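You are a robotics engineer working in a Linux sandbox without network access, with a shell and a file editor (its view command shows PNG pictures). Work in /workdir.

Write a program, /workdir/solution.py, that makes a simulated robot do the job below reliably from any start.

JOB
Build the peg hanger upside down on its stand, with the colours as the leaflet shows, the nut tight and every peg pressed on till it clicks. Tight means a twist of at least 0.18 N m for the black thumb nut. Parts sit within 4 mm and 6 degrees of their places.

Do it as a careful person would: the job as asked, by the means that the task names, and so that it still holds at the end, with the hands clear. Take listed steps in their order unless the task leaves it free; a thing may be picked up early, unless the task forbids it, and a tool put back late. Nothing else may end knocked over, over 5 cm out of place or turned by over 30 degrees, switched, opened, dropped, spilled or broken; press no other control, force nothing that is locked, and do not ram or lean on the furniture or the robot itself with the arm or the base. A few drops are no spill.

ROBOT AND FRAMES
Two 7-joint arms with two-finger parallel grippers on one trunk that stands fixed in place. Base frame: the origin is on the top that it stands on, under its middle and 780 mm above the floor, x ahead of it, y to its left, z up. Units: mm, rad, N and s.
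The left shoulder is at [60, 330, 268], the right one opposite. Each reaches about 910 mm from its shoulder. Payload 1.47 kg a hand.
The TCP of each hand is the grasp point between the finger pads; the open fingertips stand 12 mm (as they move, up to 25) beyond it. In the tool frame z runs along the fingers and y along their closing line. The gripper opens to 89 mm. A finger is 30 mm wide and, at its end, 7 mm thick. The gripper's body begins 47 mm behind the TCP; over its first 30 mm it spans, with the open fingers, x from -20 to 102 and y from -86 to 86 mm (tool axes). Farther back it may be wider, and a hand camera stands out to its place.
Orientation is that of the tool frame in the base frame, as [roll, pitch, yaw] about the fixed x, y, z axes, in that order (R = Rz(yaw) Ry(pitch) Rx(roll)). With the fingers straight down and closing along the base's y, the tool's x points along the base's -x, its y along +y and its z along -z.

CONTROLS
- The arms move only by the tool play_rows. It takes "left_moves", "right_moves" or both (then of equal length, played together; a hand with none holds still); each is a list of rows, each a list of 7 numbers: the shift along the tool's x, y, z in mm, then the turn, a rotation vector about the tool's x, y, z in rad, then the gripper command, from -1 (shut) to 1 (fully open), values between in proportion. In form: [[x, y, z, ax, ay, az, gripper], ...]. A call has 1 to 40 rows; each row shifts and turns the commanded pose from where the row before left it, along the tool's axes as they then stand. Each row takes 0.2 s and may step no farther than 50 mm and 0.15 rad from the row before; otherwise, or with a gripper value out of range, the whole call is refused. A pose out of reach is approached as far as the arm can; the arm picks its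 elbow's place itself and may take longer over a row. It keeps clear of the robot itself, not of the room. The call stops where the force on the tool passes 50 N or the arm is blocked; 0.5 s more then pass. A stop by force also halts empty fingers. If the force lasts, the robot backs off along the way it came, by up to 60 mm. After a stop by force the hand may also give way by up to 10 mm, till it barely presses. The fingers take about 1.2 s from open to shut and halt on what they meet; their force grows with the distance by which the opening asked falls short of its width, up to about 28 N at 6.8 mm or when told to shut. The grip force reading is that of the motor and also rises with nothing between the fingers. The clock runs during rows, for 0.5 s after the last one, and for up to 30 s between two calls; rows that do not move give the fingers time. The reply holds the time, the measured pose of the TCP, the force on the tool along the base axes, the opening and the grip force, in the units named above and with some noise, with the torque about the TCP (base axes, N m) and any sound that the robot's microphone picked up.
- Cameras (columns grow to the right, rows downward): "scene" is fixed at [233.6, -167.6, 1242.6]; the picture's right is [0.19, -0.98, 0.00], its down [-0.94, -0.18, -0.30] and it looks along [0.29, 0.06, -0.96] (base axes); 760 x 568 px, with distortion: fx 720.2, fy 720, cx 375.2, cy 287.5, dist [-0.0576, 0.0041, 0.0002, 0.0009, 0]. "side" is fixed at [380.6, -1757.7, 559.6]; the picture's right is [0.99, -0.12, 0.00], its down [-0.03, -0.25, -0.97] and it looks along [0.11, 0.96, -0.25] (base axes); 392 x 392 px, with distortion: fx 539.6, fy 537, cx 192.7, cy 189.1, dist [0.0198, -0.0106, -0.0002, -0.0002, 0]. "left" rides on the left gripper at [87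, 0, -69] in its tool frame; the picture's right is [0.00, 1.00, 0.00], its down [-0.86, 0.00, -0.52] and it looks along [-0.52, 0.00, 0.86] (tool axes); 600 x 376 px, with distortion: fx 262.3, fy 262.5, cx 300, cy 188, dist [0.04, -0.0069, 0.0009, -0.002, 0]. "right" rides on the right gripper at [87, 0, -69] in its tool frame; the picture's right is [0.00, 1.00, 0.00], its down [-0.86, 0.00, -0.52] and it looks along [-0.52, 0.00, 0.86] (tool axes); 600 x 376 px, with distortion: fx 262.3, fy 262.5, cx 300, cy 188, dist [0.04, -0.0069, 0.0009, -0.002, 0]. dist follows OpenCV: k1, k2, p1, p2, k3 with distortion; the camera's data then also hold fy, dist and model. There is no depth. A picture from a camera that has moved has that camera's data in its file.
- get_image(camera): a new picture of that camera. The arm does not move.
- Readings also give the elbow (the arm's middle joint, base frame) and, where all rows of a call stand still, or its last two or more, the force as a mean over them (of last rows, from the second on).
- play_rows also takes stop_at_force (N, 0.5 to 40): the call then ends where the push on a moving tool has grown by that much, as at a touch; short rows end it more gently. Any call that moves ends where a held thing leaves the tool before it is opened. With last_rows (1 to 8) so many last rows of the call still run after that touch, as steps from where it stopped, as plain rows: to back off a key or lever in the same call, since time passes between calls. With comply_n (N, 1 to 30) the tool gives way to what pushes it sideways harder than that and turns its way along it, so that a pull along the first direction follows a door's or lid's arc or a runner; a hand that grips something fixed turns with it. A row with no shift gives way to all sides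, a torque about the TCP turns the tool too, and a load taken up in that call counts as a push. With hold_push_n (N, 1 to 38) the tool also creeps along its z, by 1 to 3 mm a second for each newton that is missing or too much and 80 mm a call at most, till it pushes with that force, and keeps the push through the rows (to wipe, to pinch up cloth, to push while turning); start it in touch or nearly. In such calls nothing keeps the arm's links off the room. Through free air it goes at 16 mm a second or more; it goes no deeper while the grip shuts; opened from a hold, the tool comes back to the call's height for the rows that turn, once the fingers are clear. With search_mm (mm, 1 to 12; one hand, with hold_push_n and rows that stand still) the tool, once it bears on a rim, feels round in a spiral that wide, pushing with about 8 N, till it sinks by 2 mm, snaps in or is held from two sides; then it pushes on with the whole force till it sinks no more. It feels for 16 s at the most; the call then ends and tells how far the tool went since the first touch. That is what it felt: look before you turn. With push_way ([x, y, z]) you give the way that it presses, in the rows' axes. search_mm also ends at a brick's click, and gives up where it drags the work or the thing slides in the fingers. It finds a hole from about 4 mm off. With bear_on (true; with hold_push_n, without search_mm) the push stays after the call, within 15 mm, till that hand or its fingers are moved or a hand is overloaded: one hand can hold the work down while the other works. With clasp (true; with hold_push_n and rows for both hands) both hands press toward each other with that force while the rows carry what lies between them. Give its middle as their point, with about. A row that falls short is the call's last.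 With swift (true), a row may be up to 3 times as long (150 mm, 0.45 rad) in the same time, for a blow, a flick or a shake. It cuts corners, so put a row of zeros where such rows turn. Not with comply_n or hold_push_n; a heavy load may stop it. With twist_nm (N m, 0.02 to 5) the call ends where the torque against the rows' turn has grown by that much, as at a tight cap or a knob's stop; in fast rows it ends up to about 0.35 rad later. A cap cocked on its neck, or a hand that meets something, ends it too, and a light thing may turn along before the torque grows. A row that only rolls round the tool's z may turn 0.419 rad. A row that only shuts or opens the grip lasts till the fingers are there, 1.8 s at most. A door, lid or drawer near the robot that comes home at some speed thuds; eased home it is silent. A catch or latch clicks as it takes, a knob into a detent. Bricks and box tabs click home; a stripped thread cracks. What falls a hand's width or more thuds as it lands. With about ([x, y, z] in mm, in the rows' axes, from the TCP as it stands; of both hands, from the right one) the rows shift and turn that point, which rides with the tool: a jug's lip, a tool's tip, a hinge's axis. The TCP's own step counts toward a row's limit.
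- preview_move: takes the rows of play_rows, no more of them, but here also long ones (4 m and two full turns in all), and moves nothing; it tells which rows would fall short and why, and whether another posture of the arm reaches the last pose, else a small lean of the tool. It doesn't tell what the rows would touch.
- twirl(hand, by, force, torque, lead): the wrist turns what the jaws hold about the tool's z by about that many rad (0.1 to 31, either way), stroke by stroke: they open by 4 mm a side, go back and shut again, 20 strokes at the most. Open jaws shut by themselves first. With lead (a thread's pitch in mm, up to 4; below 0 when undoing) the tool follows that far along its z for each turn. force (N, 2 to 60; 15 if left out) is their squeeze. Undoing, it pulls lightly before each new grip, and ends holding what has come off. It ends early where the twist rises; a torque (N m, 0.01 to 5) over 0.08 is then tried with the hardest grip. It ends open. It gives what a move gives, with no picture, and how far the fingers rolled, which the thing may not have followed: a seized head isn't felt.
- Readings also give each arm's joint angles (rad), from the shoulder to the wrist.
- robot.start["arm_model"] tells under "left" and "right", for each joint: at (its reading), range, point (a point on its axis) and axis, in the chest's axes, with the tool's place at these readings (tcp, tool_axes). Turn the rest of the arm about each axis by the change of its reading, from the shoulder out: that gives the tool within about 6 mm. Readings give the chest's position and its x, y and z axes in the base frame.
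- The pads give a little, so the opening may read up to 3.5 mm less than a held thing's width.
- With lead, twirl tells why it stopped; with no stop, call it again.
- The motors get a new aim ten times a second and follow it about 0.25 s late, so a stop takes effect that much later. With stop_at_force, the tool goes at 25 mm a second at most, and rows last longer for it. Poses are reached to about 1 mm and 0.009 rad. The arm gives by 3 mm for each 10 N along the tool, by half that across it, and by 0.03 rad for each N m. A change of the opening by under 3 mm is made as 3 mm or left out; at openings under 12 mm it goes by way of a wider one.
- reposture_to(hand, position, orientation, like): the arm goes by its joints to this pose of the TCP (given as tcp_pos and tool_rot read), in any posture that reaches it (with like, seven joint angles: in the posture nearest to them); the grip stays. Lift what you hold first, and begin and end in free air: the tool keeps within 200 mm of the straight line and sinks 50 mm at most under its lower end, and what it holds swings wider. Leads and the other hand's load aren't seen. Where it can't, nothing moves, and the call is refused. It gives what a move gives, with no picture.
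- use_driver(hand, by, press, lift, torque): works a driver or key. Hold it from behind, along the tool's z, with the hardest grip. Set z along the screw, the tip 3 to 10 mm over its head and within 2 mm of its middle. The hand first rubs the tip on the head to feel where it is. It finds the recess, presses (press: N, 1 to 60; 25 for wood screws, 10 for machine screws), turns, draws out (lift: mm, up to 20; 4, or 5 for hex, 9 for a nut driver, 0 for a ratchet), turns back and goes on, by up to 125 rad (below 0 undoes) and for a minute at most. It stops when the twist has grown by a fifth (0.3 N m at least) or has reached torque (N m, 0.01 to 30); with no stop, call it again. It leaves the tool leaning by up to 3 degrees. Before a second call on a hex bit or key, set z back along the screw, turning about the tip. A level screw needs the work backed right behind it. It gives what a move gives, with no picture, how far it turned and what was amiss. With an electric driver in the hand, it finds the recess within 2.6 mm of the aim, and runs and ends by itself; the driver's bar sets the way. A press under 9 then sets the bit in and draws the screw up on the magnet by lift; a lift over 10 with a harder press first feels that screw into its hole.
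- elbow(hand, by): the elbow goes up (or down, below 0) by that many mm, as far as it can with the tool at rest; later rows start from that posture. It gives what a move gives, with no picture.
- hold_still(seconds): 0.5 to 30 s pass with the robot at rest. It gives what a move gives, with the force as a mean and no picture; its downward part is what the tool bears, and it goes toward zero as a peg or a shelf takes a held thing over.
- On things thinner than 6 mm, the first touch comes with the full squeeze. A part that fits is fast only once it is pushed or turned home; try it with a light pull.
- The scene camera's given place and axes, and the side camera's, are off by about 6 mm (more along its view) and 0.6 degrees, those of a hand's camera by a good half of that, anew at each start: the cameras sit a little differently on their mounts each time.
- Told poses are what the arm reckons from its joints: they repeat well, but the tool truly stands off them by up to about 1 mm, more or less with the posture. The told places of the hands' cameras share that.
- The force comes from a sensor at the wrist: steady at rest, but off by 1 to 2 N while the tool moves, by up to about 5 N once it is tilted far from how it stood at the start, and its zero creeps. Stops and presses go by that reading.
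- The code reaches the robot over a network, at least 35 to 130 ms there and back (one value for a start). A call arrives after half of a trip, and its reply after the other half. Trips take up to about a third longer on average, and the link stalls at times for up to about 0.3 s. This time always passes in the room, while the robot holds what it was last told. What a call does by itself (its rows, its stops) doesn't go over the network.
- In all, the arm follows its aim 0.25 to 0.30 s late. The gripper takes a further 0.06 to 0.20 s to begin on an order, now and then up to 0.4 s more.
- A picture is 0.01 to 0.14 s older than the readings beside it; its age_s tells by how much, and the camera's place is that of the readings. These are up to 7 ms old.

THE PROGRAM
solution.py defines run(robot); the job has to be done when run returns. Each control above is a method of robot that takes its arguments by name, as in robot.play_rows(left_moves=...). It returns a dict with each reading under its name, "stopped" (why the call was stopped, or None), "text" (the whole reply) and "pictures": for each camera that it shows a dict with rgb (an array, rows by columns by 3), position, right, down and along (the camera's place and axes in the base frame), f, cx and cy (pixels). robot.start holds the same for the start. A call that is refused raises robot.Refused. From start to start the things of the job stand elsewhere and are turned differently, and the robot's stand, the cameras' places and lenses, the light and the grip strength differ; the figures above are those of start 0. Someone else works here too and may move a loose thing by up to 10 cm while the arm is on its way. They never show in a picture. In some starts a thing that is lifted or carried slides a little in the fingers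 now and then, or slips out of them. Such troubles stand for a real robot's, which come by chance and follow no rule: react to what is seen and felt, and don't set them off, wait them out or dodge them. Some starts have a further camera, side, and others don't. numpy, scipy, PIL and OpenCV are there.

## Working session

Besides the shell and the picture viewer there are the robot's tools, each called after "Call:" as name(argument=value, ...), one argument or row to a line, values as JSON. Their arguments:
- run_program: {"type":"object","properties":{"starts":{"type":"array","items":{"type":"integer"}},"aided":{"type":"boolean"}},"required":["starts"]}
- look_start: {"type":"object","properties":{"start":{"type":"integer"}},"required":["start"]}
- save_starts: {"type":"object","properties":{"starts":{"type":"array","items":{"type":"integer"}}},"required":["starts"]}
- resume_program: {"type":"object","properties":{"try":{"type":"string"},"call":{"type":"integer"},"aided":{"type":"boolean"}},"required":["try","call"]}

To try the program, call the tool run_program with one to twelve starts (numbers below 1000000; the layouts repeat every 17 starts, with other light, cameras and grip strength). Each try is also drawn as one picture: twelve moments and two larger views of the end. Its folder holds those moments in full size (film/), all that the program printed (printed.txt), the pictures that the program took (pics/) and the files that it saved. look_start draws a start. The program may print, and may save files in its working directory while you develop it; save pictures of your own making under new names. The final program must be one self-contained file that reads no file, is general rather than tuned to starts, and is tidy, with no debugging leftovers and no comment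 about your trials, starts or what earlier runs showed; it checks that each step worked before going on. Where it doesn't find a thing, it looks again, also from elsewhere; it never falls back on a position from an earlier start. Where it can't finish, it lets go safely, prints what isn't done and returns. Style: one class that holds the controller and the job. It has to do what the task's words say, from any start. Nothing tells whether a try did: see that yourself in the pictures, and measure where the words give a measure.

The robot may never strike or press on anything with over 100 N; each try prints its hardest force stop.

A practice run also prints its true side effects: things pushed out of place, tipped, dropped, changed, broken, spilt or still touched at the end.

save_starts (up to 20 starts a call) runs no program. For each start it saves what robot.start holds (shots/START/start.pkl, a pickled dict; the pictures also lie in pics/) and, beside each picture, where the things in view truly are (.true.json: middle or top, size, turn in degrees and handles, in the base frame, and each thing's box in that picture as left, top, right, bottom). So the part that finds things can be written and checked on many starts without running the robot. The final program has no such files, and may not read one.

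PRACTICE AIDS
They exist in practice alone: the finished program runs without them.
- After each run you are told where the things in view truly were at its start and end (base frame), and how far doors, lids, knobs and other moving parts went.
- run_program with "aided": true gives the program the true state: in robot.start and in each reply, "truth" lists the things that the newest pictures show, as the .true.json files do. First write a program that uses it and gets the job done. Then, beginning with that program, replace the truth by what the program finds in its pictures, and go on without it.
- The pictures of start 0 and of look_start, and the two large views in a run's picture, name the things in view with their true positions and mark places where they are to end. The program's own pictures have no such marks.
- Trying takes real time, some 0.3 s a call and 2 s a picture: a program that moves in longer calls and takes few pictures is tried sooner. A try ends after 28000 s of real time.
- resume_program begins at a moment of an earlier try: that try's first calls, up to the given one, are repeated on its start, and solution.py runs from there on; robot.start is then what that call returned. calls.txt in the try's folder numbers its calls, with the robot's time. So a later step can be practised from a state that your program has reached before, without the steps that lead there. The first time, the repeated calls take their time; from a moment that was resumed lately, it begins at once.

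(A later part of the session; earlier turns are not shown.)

```bash
cd /workdir/dev; cat a_head.py c_move.py
```

```text
"""Builds the peg hanger upside down on its stand, with one hand and its camera at a time.

Poses are 4 x 4 matrices in the base frame; lengths are in mm, angles in rad, forces in N.
Each part is a few convex shapes whose outlines are fitted to the edges in the pictures,
and a few boxes that keep the hand clear of it.
"""
import contextlib
import heapq
import itertools
from types import SimpleNamespace

import cv2
import numpy as np
from scipy.spatial.transform import Rotation

X, Y, Z = np.eye(3)
DEGREE = np.pi / 180
QUARTER = np.pi / 2
inverse, norm = np.linalg.inv, np.linalg.norm


def frame(position=(0, 0, 0), turn=(0, 0, 0)):
    """A pose from a position and a rotation vector."""
    pose = np.eye(4)
    pose[:3, :3] = cv2.Rodrigues(np.array(turn, float))[0]
    pose[:3, 3] = position
    return pose


def spin(angle):
    return frame(turn=angle * Z)


def shifted(pose, shift):
    return frame(shift) @ pose


def carry(pose, points):
    return np.asarray(points, float) @ pose[:3, :3].T + pose[:3, 3]


def turn_of(pose):
    return Rotation.from_matrix(pose[:3, :3]).as_rotvec()


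def apart(first, second):
    return norm(first[:3, 3] - second[:3, 3])


def unit(vectors):
    return vectors / (norm(vectors, axis=-1, keepdims=True) + 1e-12)


def ramp(value, low, high):
    return np.clip((value - low) / (high - low), 0, 1)


def heading(vector):
    return np.arctan2(vector[1], vector[0])


def wrap(angle, period=2 * np.pi):
    return (angle + period / 2) % period - period / 2


def pointing_down(yaw, lean=(0, 0, 0)):
    """A tool with its x toward yaw, leaning by a rotation vector in its own axes."""
    return spin(yaw) @ frame(turn=np.pi * X) @ frame(turn=lean)


def yaw_and_lean(tool):
    lean = -unit(np.cross(Z, -tool[2, :3])) * np.arccos(np.clip(-tool[2, 2], -1, 1))
    return heading((tool @ frame(turn=-lean))[:, 0]), lean


def lies(pose):
    """Whether a part lies on its side."""
    return abs(pose[2, 2]) < 0.6


def propped(pose):
    """Whether a part leans on something."""
    return abs(pose[2, :3]).max() < np.cos(5 * DEGREE)


def backed(tool, distance, rise=0.0):
    return shifted(tool @ frame(-distance * Z), rise * Z)


def steps_through(poses, step, turn_step=0.14):
    """Closely spaced poses on straight lines from the first pose through the others."""
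    steps = list(poses[:1])
    for start, end in zip(poses, poses[1:]):
        change = inverse(start) @ end
        count = int(max(apart(start, end) / step, norm(turn_of(change)) / turn_step)) + 1
        steps += [start @ frame(k / count * change[:3, 3], k / count * turn_of(change)) for k in range(1, count + 1)]
    return steps


def rows_through(poses, opening, step=45.0, turn_step=0.14):
    steps = steps_through(poses, step, turn_step)
    changes = [inverse(start) @ end for start, end in zip(steps, steps[1:])]
    return np.round([[*change[:3, 3], *turn_of(change), 2 * opening / FULL_OPENING - 1] for change in changes],
                    6).tolist()


def without(things, thing):
    return [other for other in things if other is not thing]


def cheapest(options, *extras):
    """The option with the least cost, and that cost; an extra cost is worked out only where it matters."""
    queue = sorted((option.cost, index, 0) for index, option in enumerate(options))
    while queue and queue[0][0] < np.inf:
        cost, index, stage = heapq.heappop(queue)
        if stage == len(extras):
            return options[index], cost
        heapq.heappush(queue, (cost + extras[stage](options[index]), index, stage + 1))
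    return None, np.inf


def block(xs, ys, zs, yaw=0.0):
    """The corners of a box."""
    return carry(spin(yaw), list(itertools.product(xs, ys, zs)))


def drum(radius, zs, x=0.0, y=0.0):
    """Points on the rims of an upright cylinder."""
    angles = np.linspace(0, 2 * np.pi, 48, endpoint=False)
    return np.array([(x + radius * np.cos(a), y + radius * np.sin(a), z) for z in zs for a in angles])


def drum_blocks(radius, zs):
    return [block((-radius, radius), (-0.42 * radius, 0.42 * radius), zs, k * QUARTER / 2) for k in range(4)]


def solids(blocks):
    """Boxes as their centres, unit axes and half sizes."""
    corners = np.reshape(blocks, (-1, 8, 3))
    edges = corners[:, [4, 2, 1]] - corners[:, :1]
    return corners.mean(1), unit(edges), norm(edges, axis=2) / 2


def gap(first, second):
    """A lower bound of the distance between two sets of boxes, below 0 where they overlap."""
    (centre_a, axes_a, half_a), (centre_b, axes_b, half_b) = solids(first), solids(second)
    near = norm(centre_a[:, None] - centre_b, axis=2) - norm(half_a, axis=1)[:, None] - norm(half_b, axis=1)
    a, b = np.nonzero(near < 50)
    crossed = np.cross(axes_a[a, :, None], axes_b[b, None]).reshape(-1, 9, 3)
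    ways = np.concatenate([axes_a[a], axes_b[b], unit(crossed + 1e-6 * axes_a[a, :1])], axis=1)
    spans = np.concatenate([axes_a[a] * half_a[a, :, None], axes_b[b] * half_b[b, :, None]], axis=1)
    between = abs(ways @ (centre_b[b] - centre_a[a])[..., None])[..., 0]
    return (between - abs(ways @ spans.transpose(0, 2, 1)).sum(2)).max(1).min(initial=50.0)


def hidden(eye, points, blocks, margin=1.5):
    """Which points lie behind one of the boxes, seen from the eye."""
    result, rays = np.zeros(len(points), bool), (points - eye).T
    for centre, axes, half in zip(*solids(blocks)):
        start, way = (axes @ (eye - centre))[:, None], axes @ rays + 1e-9
        first, second = ((side * (half[:, None] + margin) - start) / way for side in (-1, 1))
        enter, leave = np.minimum(first, second).max(0), np.maximum(first, second).min(0)
        result |= (enter < leave) & (enter < 1) & (leave > 0)
    return result


def fingertip(opening):
    """How far the fingers stand beyond the TCP."""
    return np.interp(opening, (0, 14, 26, 40, 60, 66, 89), (24.3, 25.2, 25.0, 24.2, 21.2, 19.5, 12.2))


def finger_blocks(opening, tip=None):
    tip, inner = tip or fingertip(opening), opening / 2
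    knuckle = np.interp(opening, (0, 26, 40, 66, 89), (50, 61, 67, 76, 83))
    back = np.interp(opening, (0, 26, 40, 66, 89), (38, 43, 48, 56, 66))
    root = fingertip(opening)
    return [block(xs, (side * inner, side * outer), zs) for side in (-1, 1) for xs, outer, zs in (
        ((-15, 15), inner + 7, (root - 11, tip)),
        ((-15, 15), inner + 13, (root - 38, tip - 11)),
        ((-15, 15), inner + 18, (-80, tip - 36)),
        ((-9, 9), (inner + 22 + knuckle) / 2, (-80, root - 48)),
        ((-9, 9), knuckle, (-120, 12 - back)))]


def greyness(red, blue, far, near):
    return ramp(np.hypot(red + 0.17, blue - 0.33), far, near)


def or_glaring(plain, washed_out, brightness):
    """A colour counts also where the lamp's glare has made it pale."""
    return np.minimum(plain + washed_out * ramp(brightness, -0.1, 0.1), 1)


def share_of_peak(values):
    return values / (values.max(1, keepdims=True) + 0.03)


# How much a pixel belongs to a colour, from its log ratios red/green and blue/green and its
# log brightness, each taken against the board's wood. The last three compare along a line.
COLOURS = {
    'wood': lambda r, b, v: ramp(np.hypot(r, 0.7 * b), 0.16, 0.07),
    'green': lambda r, b, v: ramp(-r - 0.7 * np.maximum(b, 0), 0.1, 0.5),
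    'yellow': lambda r, b, v: or_glaring(ramp(-b, 0.1, 0.5), ramp(np.hypot(r + 0.16, 0.45 * b + 0.04), 0.14, 0.07), v),
    'blue': lambda r, b, v: or_glaring(ramp(b, 0.42, 0.65), ramp(b - r, 0.58, 0.7), v - 0.05),
    'red': lambda r, b, v: or_glaring(ramp(r, 0.4, 0.7), ramp(r, 0.03, 0.13) * ramp(b, 0.13, 0.25), v + 0.38),
    'brown': lambda r, b, v: ramp(4 * r - 0.6 * v, 0.1, 1.0),
    'pale': lambda r, b, v: ramp(v + np.minimum(r, 0), -0.4, 0.3),
    'paper': lambda r, b, v: ramp(np.hypot(r + 0.12, b - 0.23), 0.2, 0.07) * ramp(v, -0.6, -0.2),
    'grey': lambda r, b, v: greyness(r, b, 0.34, 0.06),
    'plain grey': lambda r, b, v: greyness(r, b, 0.18, 0.07) * ramp(v, -0.9, -0.55),
    'black': lambda r, b, v: np.maximum(greyness(r, b, 0.2, 0.04), ramp(v, -0.8, -1.4)),
    'lit grey': lambda r, b, v: share_of_peak(greyness(r, b, 0.34, 0.06) * np.exp(v)),
    'light': lambda r, b, v: ramp(v - v.max(1, keepdims=True), -0.5, 0),
    'dark': lambda r, b, v: ramp(v - v.min(1, keepdims=True), 0.7, 0),
}

# The hand's body, its rear box, the camera with its strut, and the wrist, in the tool frame.
HAND = [block((-23, 31), (-51, 51), (-150, -45)), block((-58, 0), (-21, 21), (-150, -80)),
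        block((72, 110), (-14, 14), (-150, -62)), block((0, 80), (-14, 14), (-150, -88)),
        block((-45, 45), (-45, 45), (-300, -120))]
# The arm's span to its wrist; the wrist lies this far behind the TCP and this far aside.
ARM_SPAN, WRIST_BEHIND, WRIST_ASIDE = 632, 247, 76
# The arm's two links, and the forearm's housing, whose axis rises over the line from the wrist to the elbow.
UPPER_ARM, LOWER_ARM, FOREARM_KINK = 298, 351, 12.7 * DEGREE
FOREARM = drum_blocks(80, (-20, 190))
# Where the hands wait, counted from their shoulders.
REST = {'left': (480, 70, 140), 'right': (440, -200, 140)}
CROSSING_HEIGHTS = (150, 185, 220, 255, 290, 340)
FULL_OPENING, HOVER, LOOKOUT, SEATED, PRESS_LIMIT = 89, 65, 60, 2.6, 39
# The share of a part's outline that the pictures have to confirm.
LEAST_SCORE = 0.62
# The twist, in N m, that the nut is run down with, and the twist that it then has to bear.
NUT_TORQUE, PROOF_TORQUE = 0.25, 0.22
# Where a part is tried on its seat, one try after the other.
NUDGES = [(0, 0), (0, 0.8), (0, -0.8), (1.2, 0), (-1.2, 0), (0, 1.7), (0, -1.7), (2.4, 0), (-2.4, 0)]
PITCHES = np.radians([0, 10, -10, 20, -20, 28, -30, 34, 40, 46, 55])
STEEP = np.cos(57 * DEGREE)
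# How much wider than the part the fingers open, how much higher and farther aside they stay, and what that costs.
FINGER_SETTINGS = ((14, 0, 0, 0), (7, 0, 0, 8), (7, 3, 0, 16), (7, 5, 0, 24), (7, 2, 7, 28), (7, 2, -7, 28))

# The stand's frame lies in the middle of the hub's plate, with its x along the board.
STAND_HEIGHT, BOARD_THICKNESS = 80, 9
BOARD_X, BOARD_Y = (-370, 370), (-180, 140)
STAND = [block((-40, 40), (-40, 40), (-STAND_HEIGHT, -8))] + [
    block((108, 128), (-14, 14), (-STAND_HEIGHT, 0), (k + 0.5) * QUARTER) for k in range(4)]
STAND_OUTLINES = [(shape, 'brown') for shape in STAND] + [
    (drum(2.4, (-5, -2), 35.8 * np.cos(a), 35.8 * np.sin(a)), 'pale')
    for a in np.radians([22.5, -22.5, 90, -90, 157.5, -157.5])]
# Points on the board, and in a band round it.
BOARD_FIELD = np.array([(x, y, -STAND_HEIGHT) for x in range(*BOARD_X, 10) for y in range(*BOARD_Y, 10)]) + (5, 5, 0)
BOARD_BORDER = np.array([
    (x, y, -STAND_HEIGHT) for x in range(BOARD_X[0] - 35, BOARD_X[1] + 36, 10)
    for y in range(BOARD_Y[0] - 35, BOARD_Y[1] + 36, 10)
    if not (BOARD_X[0] < x < BOARD_X[1] and BOARD_Y[0] < y < BOARD_Y[1])])
GROUND = [block(BOARD_X, BOARD_Y, (-30, 0)), block((-900, 900), (-900, 900), (-60, -BOARD_THICKNESS))]

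# Camera places: x, y, height, and the tool's yaw and pitch in degrees. Those round the stand have their x
# pointing away from the shoulder.
BOARD_VIEWS = [(-200, -40, 320, 0, 10), (200, -20, 300, 0, 25), (-330, -60, 320, -150, 0)]
STAND_VIEWS = [(-40, -60, 320, 0, 10), (-110, 20, 310, 90, 15), (60, -90, 310, -90, 15), (-70, -20, 205, -140, 0),
               (0, -70, 205, -90, 0), (10, -50, 205, 0, 0), (-30, 0, 240, 0, 30), (-10, 70, 205, 90, 0)]
HANGER_VIEWS = [(0, -110, 280, -90, 0), (0, 110, 280, 90, 0), (110, 0, 280, 0, 0), (-90, 40, 280, 140, 0)]
# The spots that a lost part is looked for from, and the yaws and pitches that the tool may take there.
SEARCH_SPOTS = [(x, y, 0) for x in (-360, -180, 0, 180, 360) for y in (-150, 50)]
SEARCH_HEIGHT, SEARCH_ATTITUDES = 270, [(0, 25), (0, 35), (90, 20), (-90, 20), (0, 10)]

# The hub's frame has its x toward a pin. Heights are those of a part's underside over the plate.
PIN_RADIUS, ARM_HOLE, ARM_STUDS = 21, -59, (-5, 53)
# How far the hub can turn either way in the stand, how far an arm may point off its aim, and how much of a
# swing is lost in the give of the hand and the peg.
HUB_PLAY, SKEW_LIMIT, BACKLASH = 2 * DEGREE, 0.9 * DEGREE, 0.35 * DEGREE
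DISC_HEIGHT, NUT_HEIGHT, THREAD_START, STEM_HEIGHT, STUD_HEIGHT, THREAD_PITCH = 12, 20, 28, 35, 8, 1.25
ARM_SEATS = [spin(k * QUARTER) @ frame((PIN_RADIUS - ARM_HOLE) * X) for k in range(4)]
HUB = drum_blocks(32, (-8, 5)) + [block((-4, 4), (-4, 4), (0, STEM_HEIGHT + STUD_HEIGHT))]
HUB_RIM = [(drum(32, (-8, 0)), 'green')]
HUB_OUTLINES = HUB_RIM + [(block((18.5, 29.8), (8 * side, 10 * side), (4.2, 4.21), k * QUARTER), 'light')
                          for k in range(4) for side in (-1, 1)]

# The leaflet's frame lies in the middle of its foot, with its y up the sheet.
LEAFLET_WIDTH, LEAFLET_LENGTH, LEAFLET_SLOPE = 420, 297, 58.4 * DEGREE
SHEET = block((-LEAFLET_WIDTH / 2, LEAFLET_WIDTH / 2), (0, LEAFLET_LENGTH), (-3, 0))
LEAFLET_PROP = carry(frame(turn=-LEAFLET_SLOPE * X), block((-210, 210), (165, 260), (0, 260)))
# How far up the sheet the finished hanger is drawn, and the hues of its red, yellow and blue pegs.
DRAWING_Y, INK_HUES = 56, np.radians([0, -62, 118])

ARM_BODY = block((-67.5, 67.5), (-7, 7), (0, 12))
# An arm that is set down on a long edge with this much heel falls onto its underside.
HEEL = 40 * DEGREE

PEG_COLOURS = ('red', 'yellow', 'blue')
PEG_SHAPE = np.vstack([drum(5.3, (0,))] + [block((-half, half), (-6, 6), (z,))
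                                           for half, z in ((7.5, 12), (6.5, 50), (3, 60))])
PEG_PIN = block((-3, 3), (-3, 3), (0, 8))
# A lying peg looks much the same on its other side, and end for end.
END_FOR_END = frame(60 * Z, np.pi * X)
PEG_TWINS = [end @ spin(roll) for end in (np.eye(4), END_FOR_END) for roll in (0, QUARTER)]
DIAMETERS = [spin(k * 15 * DEGREE)[:3, 0] for k in range(12)]
UPRIGHT = [np.eye(4)]


def tipped(angle, directions):
    return [spin(2 * np.pi * k / directions) @ frame(turn=angle * DEGREE * Y) for k in range(directions)]


# A part's frame lies in the middle of its underside. Entry is how high over its seat it may first touch.
# A look is the heights where its colour is looked for, a footprint of half length, half width and corner
# radius, and the attitudes that it may have there. A handle is a point, the closing line, the width
# there, how far the pads may reach beyond the point, and a cost.
PARTS = {
    'arm': SimpleNamespace(
        height=12, entry=9, colour='plain grey', turning=(0.1, 0.2, 0.1),
        looks=[((10,), (67.5, 7, 0), UPRIGHT),
               ((10,), (67.5, 7, 0), [frame(turn=roll * DEGREE * X) for roll in (30, -30, 90, -90)])],
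        handles=[((x, 0, 6), Y, 14, 9, abs(x + 15) / 2) for x in (-50, -38, -26, -15, -4, 8, 20, 35, 50)]
        + [((ARM_STUDS[0], 0, 17), line, 4.5, 3.5, 90) for line in DIAMETERS],
        blocks=[ARM_BODY] + [block((x - 2.3, x + 2.3), (-2.3, 2.3), (12, 20)) for x in ARM_STUDS],
        rough=[(ARM_BODY, 'grey')],
        fine=[(block((-67.05, 67.05), (-6.55, 6.55), (12, 12.01)), 'lit grey'), (drum(3, (12,), ARM_HOLE), 'dark')]
< truncated lines 319-517 >
...eturn sum(max(22 - self.room_at(pose, obstacles), 0) for pose in route.poses)

        route, _ = cheapest([SimpleNamespace(cost=height / 100, height=height) for height in CROSSING_HEIGHTS],
                            tightness)
        arrived = self.play(route.poses[:1] + route.poses)
        self.raise_elbow()
        return arrived and not self.flipped

    def raise_elbow(self):
        """Turns of the tool make the elbow drift aside, toward the wall and the work."""
        aside = carry(inverse(self.forearm_at(self.tool)), self.read('elbow'))[1]
        if abs(aside) > 80:
            self.call('elbow', hand=self.hand.name, by=200)

    @property
    def flipped(self):
        """Whether the wrist is bent over backward, which puts the forearm where it is not expected."""
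        return self.read('joint angles')[5] < -0.3

    def motion_by(self, angles):
        """How the hand is moved from its start by those joint angles."""
        model, motion = self.robot.start['arm_model'][self.hand.name], np.eye(4)
        for point, axis, turn in zip(np.add(model['point'], self.reading['chest position']), model['axis'],
                                     angles - model['at']):
            motion = motion @ frame(point, turn * np.array(axis)) @ frame(-point)
        return motion

    def turn_joints(self, goals):
        """Take some joints, given by their index, to those angles."""
        first = np.array(self.read('joint angles'))
        last = [goals.get(index, angle) for index, angle in enumerate(first)]
        at_start = inverse(self.motion_by(first)) @ self.tool
        self.play([self.motion_by(angles) @ at_start for angles in np.linspace(first, last, 16)])

    def ease_arm(self):
        """Hold the tool upright at an easy distance from the shoulder, with the wrist the right way round."""
        if self.flipped:
            self.step_out()
            self.play([backed(self.aim, 0, max(380 - self.aim[2, 3], 0))])
            ahead = self.read('joint angles')[0] + self.hand.side * self.bearing(self.aim)
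            for goals in ({0: ahead, 5: -0.4}, {4: 0, 6: 0}, {5: 1.0}):
                self.turn_joints(goals)
        way = (self.aim[:3, 3] - self.hand.shoulder) * (1, 1, 0)
        place = self.aim[:3, 3] + unit(way) * np.clip(norm(way), 380, 600) - way
        self.cross(shifted(pointing_down(yaw_and_lean(self.aim)[0]), place))

    def travel(self, goal):
        """Go up, across and down to the goal; False if that fails or the load is lost."""
        loaded = bool(self.held)
        for attempt in range(3):
            if attempt or self.flipped:
                self.ease_arm()
            if self.cross(goal) and (np.allclose(self.aim, goal, atol=0.01) or self.creep(goal, 30, 10)):
                return True
            if loaded and not self.still_holding():
                break
        return False

    def reach_cost(self, *poses):
        """Ask the robot whether it gets through the poses, coming from above; infinite if not."""
        arc = [self.raised(pose, 185) for pose in self.arc_to(poses[0])]
        rows = rows_through([self.aim, *arc[:-1:4], arc[-1], *poses], self.opening, 1000, 1.0)
        return np.inf if 'fall short' in self.robot.preview_move(**self.moves(rows))['text'] else 0

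    def still_holding(self):
        if self.held and abs(self.width - self.held.width) > min(4, self.held.width / 2):
            print(f'The {self.held.name} part slipped out of the fingers.')
            self.held = None
        return bool(self.held)

    @property
    def rest(self):
        """Where the working hand waits, high up and clear of the work."""
        place = frame(self.hand.shoulder + REST[self.hand.name])
        return place @ pointing_down(self.bearing(place))

    def park(self):
        self.opening = FULL_OPENING
        if not self.travel(self.rest):
            raise RuntimeError(f'the {self.hand.name} hand does not get out of the way')

    def unwind(self):
        """Close to the shoulder the first joint can swing half round, which leaves it no way toward the middle."""
        if self.hand.side * self.read('joint angles')[0] < -2 and self.cross(self.rest):
            first, _, third, *others = self.read('joint angles')
            with contextlib.suppress(self.robot.Refused):
                self.call('reposture_to', hand=self.hand.name, position=self.read('tcp_pos'),
                          orientation=self.read('tool_rot'), like=[first + third, 0, 0, *others])
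            self.aim = self.tool

    def use(self, hand):
        if hand is not self.hand:
            self.park()
            self.hand = hand
            self.aim, self.opening = self.tool, self.width
        if self.flipped:
            self.ease_arm()
        self.unwind()

    def hands_for(self, pose):
        """Both hands, the nearer one first; the working hand keeps its turn where that matters little."""
        return sorted((self.left, self.right),
                      key=lambda hand: norm(pose[:3, 3] - hand.shoulder) - 80 * (hand is self.hand))

    def facing(self, pose):
        """The frame on the board under a pose, with its x pointing away from the shoulder."""
        return frame((*pose[:2, 3], self.board[2, 3]), self.bearing(pose) * Z)

    def viewpoint(self, ground, x, y, height, yaw, pitch):
        """The tool with the camera at that place over the ground, or higher where there is no room."""
        tool = pointing_down(yaw * DEGREE, pitch * DEGREE * Y)
        tool = ground @ shifted(tool, (x, y, height) - carry(tool, self.hand.camera[:3, 3]))
        while gap(self.limbs_at(tool, finger_blocks(FULL_OPENING)), self.obstacles()) < 15:
            tool = shifted(tool, 15 * Z)
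        return tool

    def view_from(self, tool):
        self.opening = FULL_OPENING
        self.travel(tool)
        return self.take_view()

    def views_over(self, ground, places):
        return [self.view_from(self.viewpoint(ground, *place)) for place in places]

    def view_down_on(self, spot):
        """A view from straight over a spot; None if the hand does not get there."""
        options = [SimpleNamespace(cost=index, tool=self.viewpoint(self.facing(spot), 0, 0, SEARCH_HEIGHT, *attitude))
                   for index, attitude in enumerate(SEARCH_ATTITUDES)]
        best, _ = cheapest(options, lambda option: self.strain(option.tool, [], self.obstacles()),
                           lambda option: self.reach_cost(option.tool))
        return best and self.view_from(best.tool)

    # Planning

    def obstacles(self, but=None):
        if self.stand is None:
            return []
        return self.fixed_blocks(but) + self.blocks_of(without(self.loose, but)) + self.pins

    def strain(self, tool, fingers, obstacles):
        """How awkward a pose is for the room, the reach and the wrist; infinite where it cannot be taken."""
        span, turn = norm(self.wrist_of(tool)), abs(self.wrist_turn(tool))
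        folded = min(span, norm(self.wrist_of(backed(tool, HOVER))))
        if span > ARM_SPAN - 5 or folded < 135 or turn > 2.9 or tool[2, 2] > -STEEP:
            return np.inf
        limbs = self.limbs_at(tool, fingers)
        if gap(limbs, carry(self.board, GROUND)) < 0.7:
            return np.inf
        way_in = [carry(backed(tool, HOVER, rise), HAND + fingers) for rise in (0, 50)]
        room = gap(np.concatenate([limbs, *way_in]), obstacles)
        failures = sum(apart(tool, failed) + 80 * norm(turn_of(inverse(tool) @ failed)) < 25
                       for failed in self.failed_poses if apart(tool, failed) < 25)
        return np.inf if room < 0.5 else 25 * failures + 60 * ramp(room, 3, 0.5) + 30 * (
            ramp(room, 14, 2) + ramp(span, ARM_SPAN - 45, ARM_SPAN) + ramp(folded, 230, 135) + ramp(turn, 2.2, 2.9)
            + ramp(-tool[2, 2], 0.7, STEEP) + 2 * ramp(-tool[:3, 2] @ self.forearm_at(tool)[:3, 2], 0.9, 0.99))

    def grasps(self, part):
        """The ways to grip a part, with the lowest corner of the pads just over its underside."""
        model, axes = model_of(part.name, part.pose), part.pose[:3, :3]
        upright = np.argmax(abs(axes[2]))
        down = -axes[:, upright] * np.sign(axes[2, upright])
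        for (point, line, width, room, cost), side, pitch in itertools.product(model.handles, (1, -1), PITCHES):
            middle, across = carry(part.pose, point), side * axes @ line
            along = unit(across[2] * across - Z)
            attitude = np.eye(4)
            attitude[:3, :3] = np.transpose([np.cross(across, along), across, along]) @ frame(turn=pitch * Y)[:3, :3]
            slant, _, steepness = down @ attitude[:3, :3]
            if abs(across[2]) > 0.45 or steepness < 0.5:
                continue
            depth = min(((carry(part.pose, model.blocks[0]) - middle) @ down).max() - 2, room)
            cost += 30 * abs(slant) + 20 * abs(across[2]) + 8 * (pitch < 0)
            cannot_stand_it_up = attitude[:3, 2] @ axes[:, 2] > -STEEP
            cost += 120 * cannot_stand_it_up
            if part.name == 'arm':
                cost += 15 * (attitude[:3, 0] @ axes[:, 0] > 0)
            for play, lift, offset, extra in FINGER_SETTINGS:
                aside = np.clip(39 * slant * (depth < 20) + offset, -13, 13)
                beyond = min((depth - lift - 15 * abs(slant) + aside * slant) / steepness, 11)
                if beyond > -3:
                    tool = shifted(attitude, middle - carry(attitude, (aside, 0, fingertip(width) - beyond)))
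                    yield SimpleNamespace(cost=cost + extra, grip=inverse(tool) @ part.pose, width=width,
                                          opening=width + play)

    def grasp_strain(self, part, grasp, obstacles):
        fingers = finger_blocks(grasp.opening, fingertip(grasp.width))
        return self.strain(part.pose @ inverse(grasp.grip), fingers, obstacles)

    def grasp_cost(self, part, more_obstacles=()):
        """The cost of the best grasp by the hand whose turn it would be."""
        obstacles = self.obstacles(but=part) + list(more_obstacles)
        working, self.hand = self.hand, self.hands_for(part.pose)[0]
        _, cost = cheapest(list(self.grasps(part)), lambda grasp: self.grasp_strain(part, grasp, obstacles))
        self.hand = working
        return cost

    def place_of(self, seat):
        return (seat.on.pose if seat.on else self.hub) @ seat.offset

    def tool_on(self, seat, grasp):
        return shifted(self.place_of(seat), 1.5 * Z) @ inverse(grasp.grip)

    def best_seat(self, grasp, seats, obstacles, *extras):
        """The seat that suits this grip best, and its cost."""
        fingers = finger_blocks(grasp.width + 12, fingertip(grasp.width))
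        return cheapest(seats, lambda seat: self.strain(self.tool_on(seat, grasp), fingers, obstacles), *extras)

    def seat_reach_cost(self, seat):
        tool = self.tool_on(seat, self.held)
        return self.reach_cost(backed(tool, LOOKOUT, PARTS[self.held.name].entry + 10), tool)

    def plan(self, part, seats=()):
        """The best grasp that the arm can reach and that, if seats are given, fits one of them."""
        obstacles = self.obstacles(but=part)

        def reach_cost(grasp):
            tool = part.pose @ inverse(grasp.grip)
            return self.reach_cost(backed(tool, HOVER), tool)

        return cheapest(list(self.grasps(part)), lambda grasp: self.grasp_strain(part, grasp, obstacles),
                        lambda grasp: self.best_seat(grasp, seats, obstacles)[1] if seats else 0, reach_cost)[0]

    def plan_slide(self, part):
        """The best way to draw a part along the board with shut fingertips; None if there is none."""
        obstacles, blocks, fingers = self.obstacles(), np.array(self.blocks_of([part])), finger_blocks(0)
        centre, axes, half = (values[0] for values in solids(blocks))
        top = carry(part.pose, PARTS[part.name].rough[0][0])[:, 2].max()
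        touches, options = [], []
        for end, yaw, pitch in itertools.product((0, 1, -1), np.arange(12) * QUARTER / 3, (0, 25, -25, 40, 55)):
            point = centre + end * (half.max() - 6) * axes[half.argmax()]
            tool = pointing_down(yaw, pitch * DEGREE * Y)
            tool = shifted(tool, (*point[:2], top) - carry(tool, (-15 * np.sign(pitch), 0, fingertip(0))))
            if top < self.stand[2, 3] and self.strain(tool, fingers, obstacles) < np.inf:
                touches.append((tool, 25 * abs(end)))
        for way, length in itertools.product(np.arange(16) * QUARTER / 4, (30, 50, 90, 130) if touches else ()):
            shift = length * spin(way)[:3, 0]
            room = gap(np.concatenate([blocks + share * shift for share in np.linspace(12 / length, 1, 12)]), obstacles)
            if room > 1 and self.on_board(frame(centre + 1.4 * shift)):
                moved = SimpleNamespace(name=part.name, pose=shifted(part.pose, shift))
                cost = self.grasp_cost(moved) + length / 5 + 40 * ramp(room, 10, 1)
                options += [SimpleNamespace(cost=cost + extra, shift=shift, tool=tool) for tool, extra in touches]

        def strain(slide):
            return max(self.strain(shifted(slide.tool, share * slide.shift), fingers, obstacles)
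                       for share in (0, 0.3, 0.6, 1))

        return cheapest(options, strain, lambda slide: self.reach_cost(
            backed(slide.tool, HOVER, 10), slide.tool, shifted(slide.tool, slide.shift)))[0]

    def spare_seats(self, part):
        """Places on the board, the best of them with room round them and clear of the hanger.

        A part that lay is stood up, or else laid down again; an arm is heeled over, with room for the lower finger.
        """
        corners, obstacles, seats = PARTS[part.name].blocks, self.obstacles(), []
        attitudes, lift = [np.eye(4)], 0
        if lies(part.pose) and part.name == 'arm':
            attitudes, lift = [frame(turn=HEEL * np.sign(part.pose[2, 1]) * X)], 4.5
        elif lies(part.pose):
            attitudes.append(part.pose)
        turns = np.radians(range(0, 360, 30 if part.name == 'arm' else 45))
        for x, y, turn, attitude in itertools.product(range(-320, 321, 32), range(-150, 61, 30), turns, attitudes):
            place = self.rested(part.name, self.board @ spin(turn) @ attitude, carry(self.board, (x, y, 0)))
            outline = carry(inverse(self.board) @ place, corners[0])[:, :2]
            if abs(outline[:, 0]).max() < BOARD_X[1] - 15 and outline[:, 1].min() > BOARD_Y[0] + 15:
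                room = gap(carry(place, corners), obstacles)
                cost = 100 - 2 * room + 150 * ramp(room, 13, 4) + apart(place, self.tool) / 20 + 300 * lies(place)
                cost += 600 * ramp(norm(outline, axis=1).min(), 175, 110)
                if room > 4:
                    on = SimpleNamespace(pose=shifted(place, lift * Z))
                    seats.append(SimpleNamespace(cost=cost, on=on, offset=np.eye(4)))
        return seats
```

```bash
cd /workdir/dev; sed -n 315,394p a_head.py; sed -n 1,130p c_move.py
```

```text
        + [((ARM_STUDS[0], 0, 17), line, 4.5, 3.5, 90) for line in DIAMETERS],
        blocks=[ARM_BODY] + [block((x - 2.3, x + 2.3), (-2.3, 2.3), (12, 20)) for x in ARM_STUDS],
        rough=[(ARM_BODY, 'grey')],
        fine=[(block((-67.05, 67.05), (-6.55, 6.55), (12, 12.01)), 'lit grey'), (drum(3, (12,), ARM_HOLE), 'dark')]
        + [(drum(2.2, (12, 18), x), 'dark') for x in ARM_STUDS]),
    'disc': SimpleNamespace(
        height=8, entry=STEM_HEIGHT + STUD_HEIGHT - DISC_HEIGHT, colour='green', turning=(0.2, 0.2, 0),
        looks=[((6,), (28, 28, 28), UPRIGHT), ((12,), (26, 26, 26), tipped(25, 4))],
        handles=[(4 * Z, line, 55, 9, 0) for line in DIAMETERS], blocks=drum_blocks(28, (0, 8)),
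        rough=[(drum(27.8, (0, 8)), 'green')], fine=[(drum(27.8, (0, 8)), 'green'), (drum(5.2, (8,)), None)]),
    'nut': SimpleNamespace(
        height=13, entry=STEM_HEIGHT + STUD_HEIGHT - THREAD_START, colour='black', turning=(0.2, 0.2, 0),
        looks=[((8,), (14, 14, 14), UPRIGHT), ((14,), (12, 12, 12), tipped(40, 6) + tipped(90, 6))],
        handles=[(6.5 * Z, line, 28, 14, 0) for line in DIAMETERS], blocks=drum_blocks(14, (0, 13)),
        rough=[(drum(14, (0, 13)), 'black')], fine=[(drum(14, (0, 13)), 'black'), (drum(4.2, (13,)), 'dark')]),
    **{colour: SimpleNamespace(
        height=60, entry=STUD_HEIGHT, colour=colour, turning=(0.2, 0.2, 0.3),
        looks=[((12, 30, 48), (7, 7, 7), UPRIGHT), ((8,), (30, 7, 4), tipped(90, 1))],
        handles=[(46 * Z, Y, 12, 46, 0), (42 * Z, X, 14, 42, 60), (30 * Z, Z, 60, 9, 90), (8 * Z, Y, 12, 6, 150),
                 (8 * Z, X, 14, 6, 150)],
        blocks=[block((-7.5, 7.5), (-6.5, 6.5), (0, 60))],
        rough=[(PEG_SHAPE, colour)], fine=[(PEG_SHAPE, colour)]) for colour in PEG_COLOURS},
}
ARM_ON_ITS_SIDE = SimpleNamespace(**{
    **vars(PARTS['arm']), 'handles': [((x, 0, 6), Z, 12, -2.5, abs(x) / 2) for x in (-52, -38, -26, 17, 24, 31)],
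    'fine': [(ARM_BODY, 'grey')] + [(drum(2.2, (13, 19.5), x), 'grey') for x in ARM_STUDS]})


def model_of(name, pose):
    return ARM_ON_ITS_SIDE if name == 'arm' and lies(pose) else PARTS[name]


class PegHangerBuilder:
    def __init__(self, robot):
        self.robot, self.reading = robot, robot.start
        self.left, self.right = self.new_hand('left', 1), self.new_hand('right', -1)
        self.hand = self.left
        self.aim, self.opening = self.tool, self.width
        self.wood = {}
        self.stand = self.hub = self.leaflet = self.held = None
        self.loose, self.built, self.pins, self.failed_poses, self.mirages = [], [], [], [], []
        self.needed = {'arm': len(ARM_SEATS), 'disc': 1, 'nut': 1}
        self.tight = self.straight = self.doubt = False
        self.heard = ''

    def new_hand(self, name, side):
        """What is known of a hand. Its offset makes the poses that it tells agree with the other hand's."""
        start = self.robot.start
        hand = SimpleNamespace(name=name, side=side, offset=np.eye(4), mount_error=np.eye(4),
                               shoulder=np.add(start['arm_model'][name]['point'][0], start['chest position']))
        hand.camera = inverse(self.pose_of(hand)) @ self.told_pose(start['pictures'][name])
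        return hand

    def pose_of(self, hand):
        turn = Rotation.from_euler('xyz', self.reading[f'{hand.name}_tool_rot']).as_rotvec()
        return hand.offset @ frame(self.reading[f'{hand.name}_tcp_pos'], turn)

    def read(self, name):
        return self.reading[f'{self.hand.name}_{name}']

    @property
    def tool(self):
        return self.pose_of(self.hand)

    @property
    def width(self):
        return self.read('grip_width')

    @property
    def force(self):
        return np.array(self.read('ft_force'), float)

    @property
    def clicked(self):
        return 'snap' in self.heard

    @property
    def board(self):
        return self.stand @ frame(-STAND_HEIGHT * Z)


    # Moving

    def call(self, control, **arguments):
        self.reading = getattr(self.robot, control)(**arguments)
        self.heard += ''.join(line for line in self.reading['text'].splitlines() if line.startswith('heard'))

    def moves(self, rows):
        return {f'{self.hand.name}_moves': rows}

    def play(self, poses, step=45.0, **options):
        """Move through the poses; False if the hand was stopped or fell short, or the arm touched something."""
        rows = rows_through([self.aim, *poses, poses[-1]], self.opening, step)
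        for first in range(0, len(rows), 40):
            self.call('play_rows', **self.moves(rows[first:first + 40]), **options)
            hindered = self.reading['stopped'] or 'leant on' in self.reading['text']
            if hindered or 'out of reach' in self.reading['text']:
                break
        miss = apart(self.tool, poses[-1]) + 100 * norm(turn_of(inverse(self.tool) @ poses[-1]))
        arrived = miss < 6 and not hindered
        self.aim = poses[-1] if arrived else self.tool
        return arrived

    def creep(self, goal, step=5.0, force=6.0):
        """Go slowly from where the hand truly is to the goal; False if it touches something on the way."""
        self.aim = self.tool
        return self.play([goal], step, stop_at_force=force)

    def set_opening(self, opening):
        self.opening = min(opening, FULL_OPENING)
        self.call('play_rows', **self.moves(rows_through([self.aim, self.aim], self.opening)))

    def wrist_of(self, tool):
        """The wrist's place, counted from the shoulder."""
        along = tool[:3, 2]
        behind = tool[:3, 3] - WRIST_BEHIND * along - self.hand.shoulder
        return behind - WRIST_ASIDE * unit(behind - (behind @ along) * along)

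    def forearm_at(self, tool):
        """The forearm's frame with the elbow up: it lies in the wrist, with its z along the housing."""
        wrist = self.wrist_of(tool)
        span = norm(wrist)
        corner = np.arccos(np.clip((span ** 2 + LOWER_ARM ** 2 - UPPER_ARM ** 2) / (2 * span * LOWER_ARM), -1, 1))
        slope = corner + FOREARM_KINK - np.arcsin(wrist[2] / span)
        return frame(self.hand.shoulder + wrist, heading(wrist) * Z) @ frame(turn=(slope - QUARTER) * Y)

    def limbs_at(self, tool, fingers):
        return np.concatenate([carry(tool, HAND + fingers), carry(self.forearm_at(tool), FOREARM)])

    def bearing(self, tool):
        return heading(tool[:3, 3] - self.hand.shoulder)

    def wrist_turn(self, tool):
        """Roughly the angle of the last joint, counted as on the right arm."""
        return wrap(self.bearing(tool) - yaw_and_lean(tool)[0])

    def bend_of(self, tool):
        """How far the wrist is from being stretched straight or bent over backward."""
        backward, aside, _ = tool[:3, 2] @ self.forearm_at(tool)[:3, :3]
        return 0.9 * abs(aside) - backward

    def raised(self, tool, height):
        """The tool at that height at least, leaning inward as far as the wrist needs and outward as the reach does."""
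        place, axis = frame((*tool[:2, 3], max(height, tool[2, 3]))), -spin(self.bearing(tool))[:3, 1]

        def leaning(degrees):
            return place @ frame(turn=degrees * DEGREE * axis) @ frame(-tool[:3, 3]) @ tool

        lean = 0
        while lean > -50 and self.bend_of(leaning(lean)) < 0.45:
            lean -= 2
        while lean < 44 and norm(self.wrist_of(leaning(lean))) > ARM_SPAN - 12:
            lean += 2
        return leaning(lean)

    def room_at(self, tool, obstacles):
        """The distance of the hand, with what it holds, from the obstacles."""
        load = list(carry(self.held.grip, PARTS[self.held.name].blocks)) if self.held else []
        opening = self.width if self.held else max(self.width, self.opening)
        return gap(self.limbs_at(tool, finger_blocks(opening) + load), obstacles)

    def arc_to(self, goal):
        """Poses from here round the shoulder to the goal that turn the wrist the way its range allows."""
        def polar(tool):
            yaw, lean = yaw_and_lean(tool)
            radius = norm((tool[:3, 3] - self.hand.shoulder)[:2])
            return np.array([self.bearing(tool), radius, tool[2, 3], self.wrist_turn(tool), *lean])

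        first, last = polar(self.aim), polar(goal)
        joint = -self.hand.side * self.read('joint angles')[6]
        first[3] = joint + wrap(first[3] - joint)
        change = last - first
        count = int(max(apart(self.aim, goal) / 38, norm([change[0] - change[3], *change[4:]]) / 0.13)) + 2
        foot = self.hand.shoulder * (1, 1, 0)
        return [frame(foot, bearing * Z) @ frame((radius, 0, height)) @ pointing_down(-turn, lean)
                for bearing, radius, height, turn, *lean in np.linspace(first, last, count)]

    def step_out(self, back=0):
        """Draw back so far along the fingers or upward; where the way up would be blocked, go sideways instead."""
        obstacles = self.obstacles()
        room = self.room_at(self.aim, obstacles)

        def tightness(step):
            way = steps_through([self.aim, step.tool, self.raised(step.tool, 220)], 12)
            lacking = (min(room + apart(pose, self.aim) / 20, 5) - self.room_at(pose, obstacles) for pose in way)
            return 5 * max(0, *lacking) + 10 * max(0, norm(self.wrist_of(step.tool)) - ARM_SPAN)

        steps = [SimpleNamespace(cost=0, tool=backed(self.aim, back)),
                 SimpleNamespace(cost=1, tool=backed(self.aim, 0, back))]
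        steps += [SimpleNamespace(cost=10 + length / 10, tool=shifted(self.aim, carry(spin(way), (length, 0, rise))))
                  for way in np.arange(12) * QUARTER / 3 for length in (20, 45, 80) for rise in (0, 30)]
        step, _ = cheapest(steps, tightness)
        if apart(step.tool, self.aim) > 1:
            self.play([step.tool], 15)

    def cross(self, goal):
        """Go up and across, at the lowest clear height, to over the goal."""
        self.step_out()
        obstacles, arc = self.obstacles(), self.arc_to(goal)

        def tightness(route):
            route.poses = [self.raised(pose, route.height) for pose in arc]
            return sum(max(22 - self.room_at(pose, obstacles), 0) for pose in route.poses)

        route, _ = cheapest([SimpleNamespace(cost=height / 100, height=height) for height in CROSSING_HEIGHTS],
                            tightness)
        arrived = self.play(route.poses[:1] + route.poses)
        self.raise_elbow()
        return arrived and not self.flipped
```

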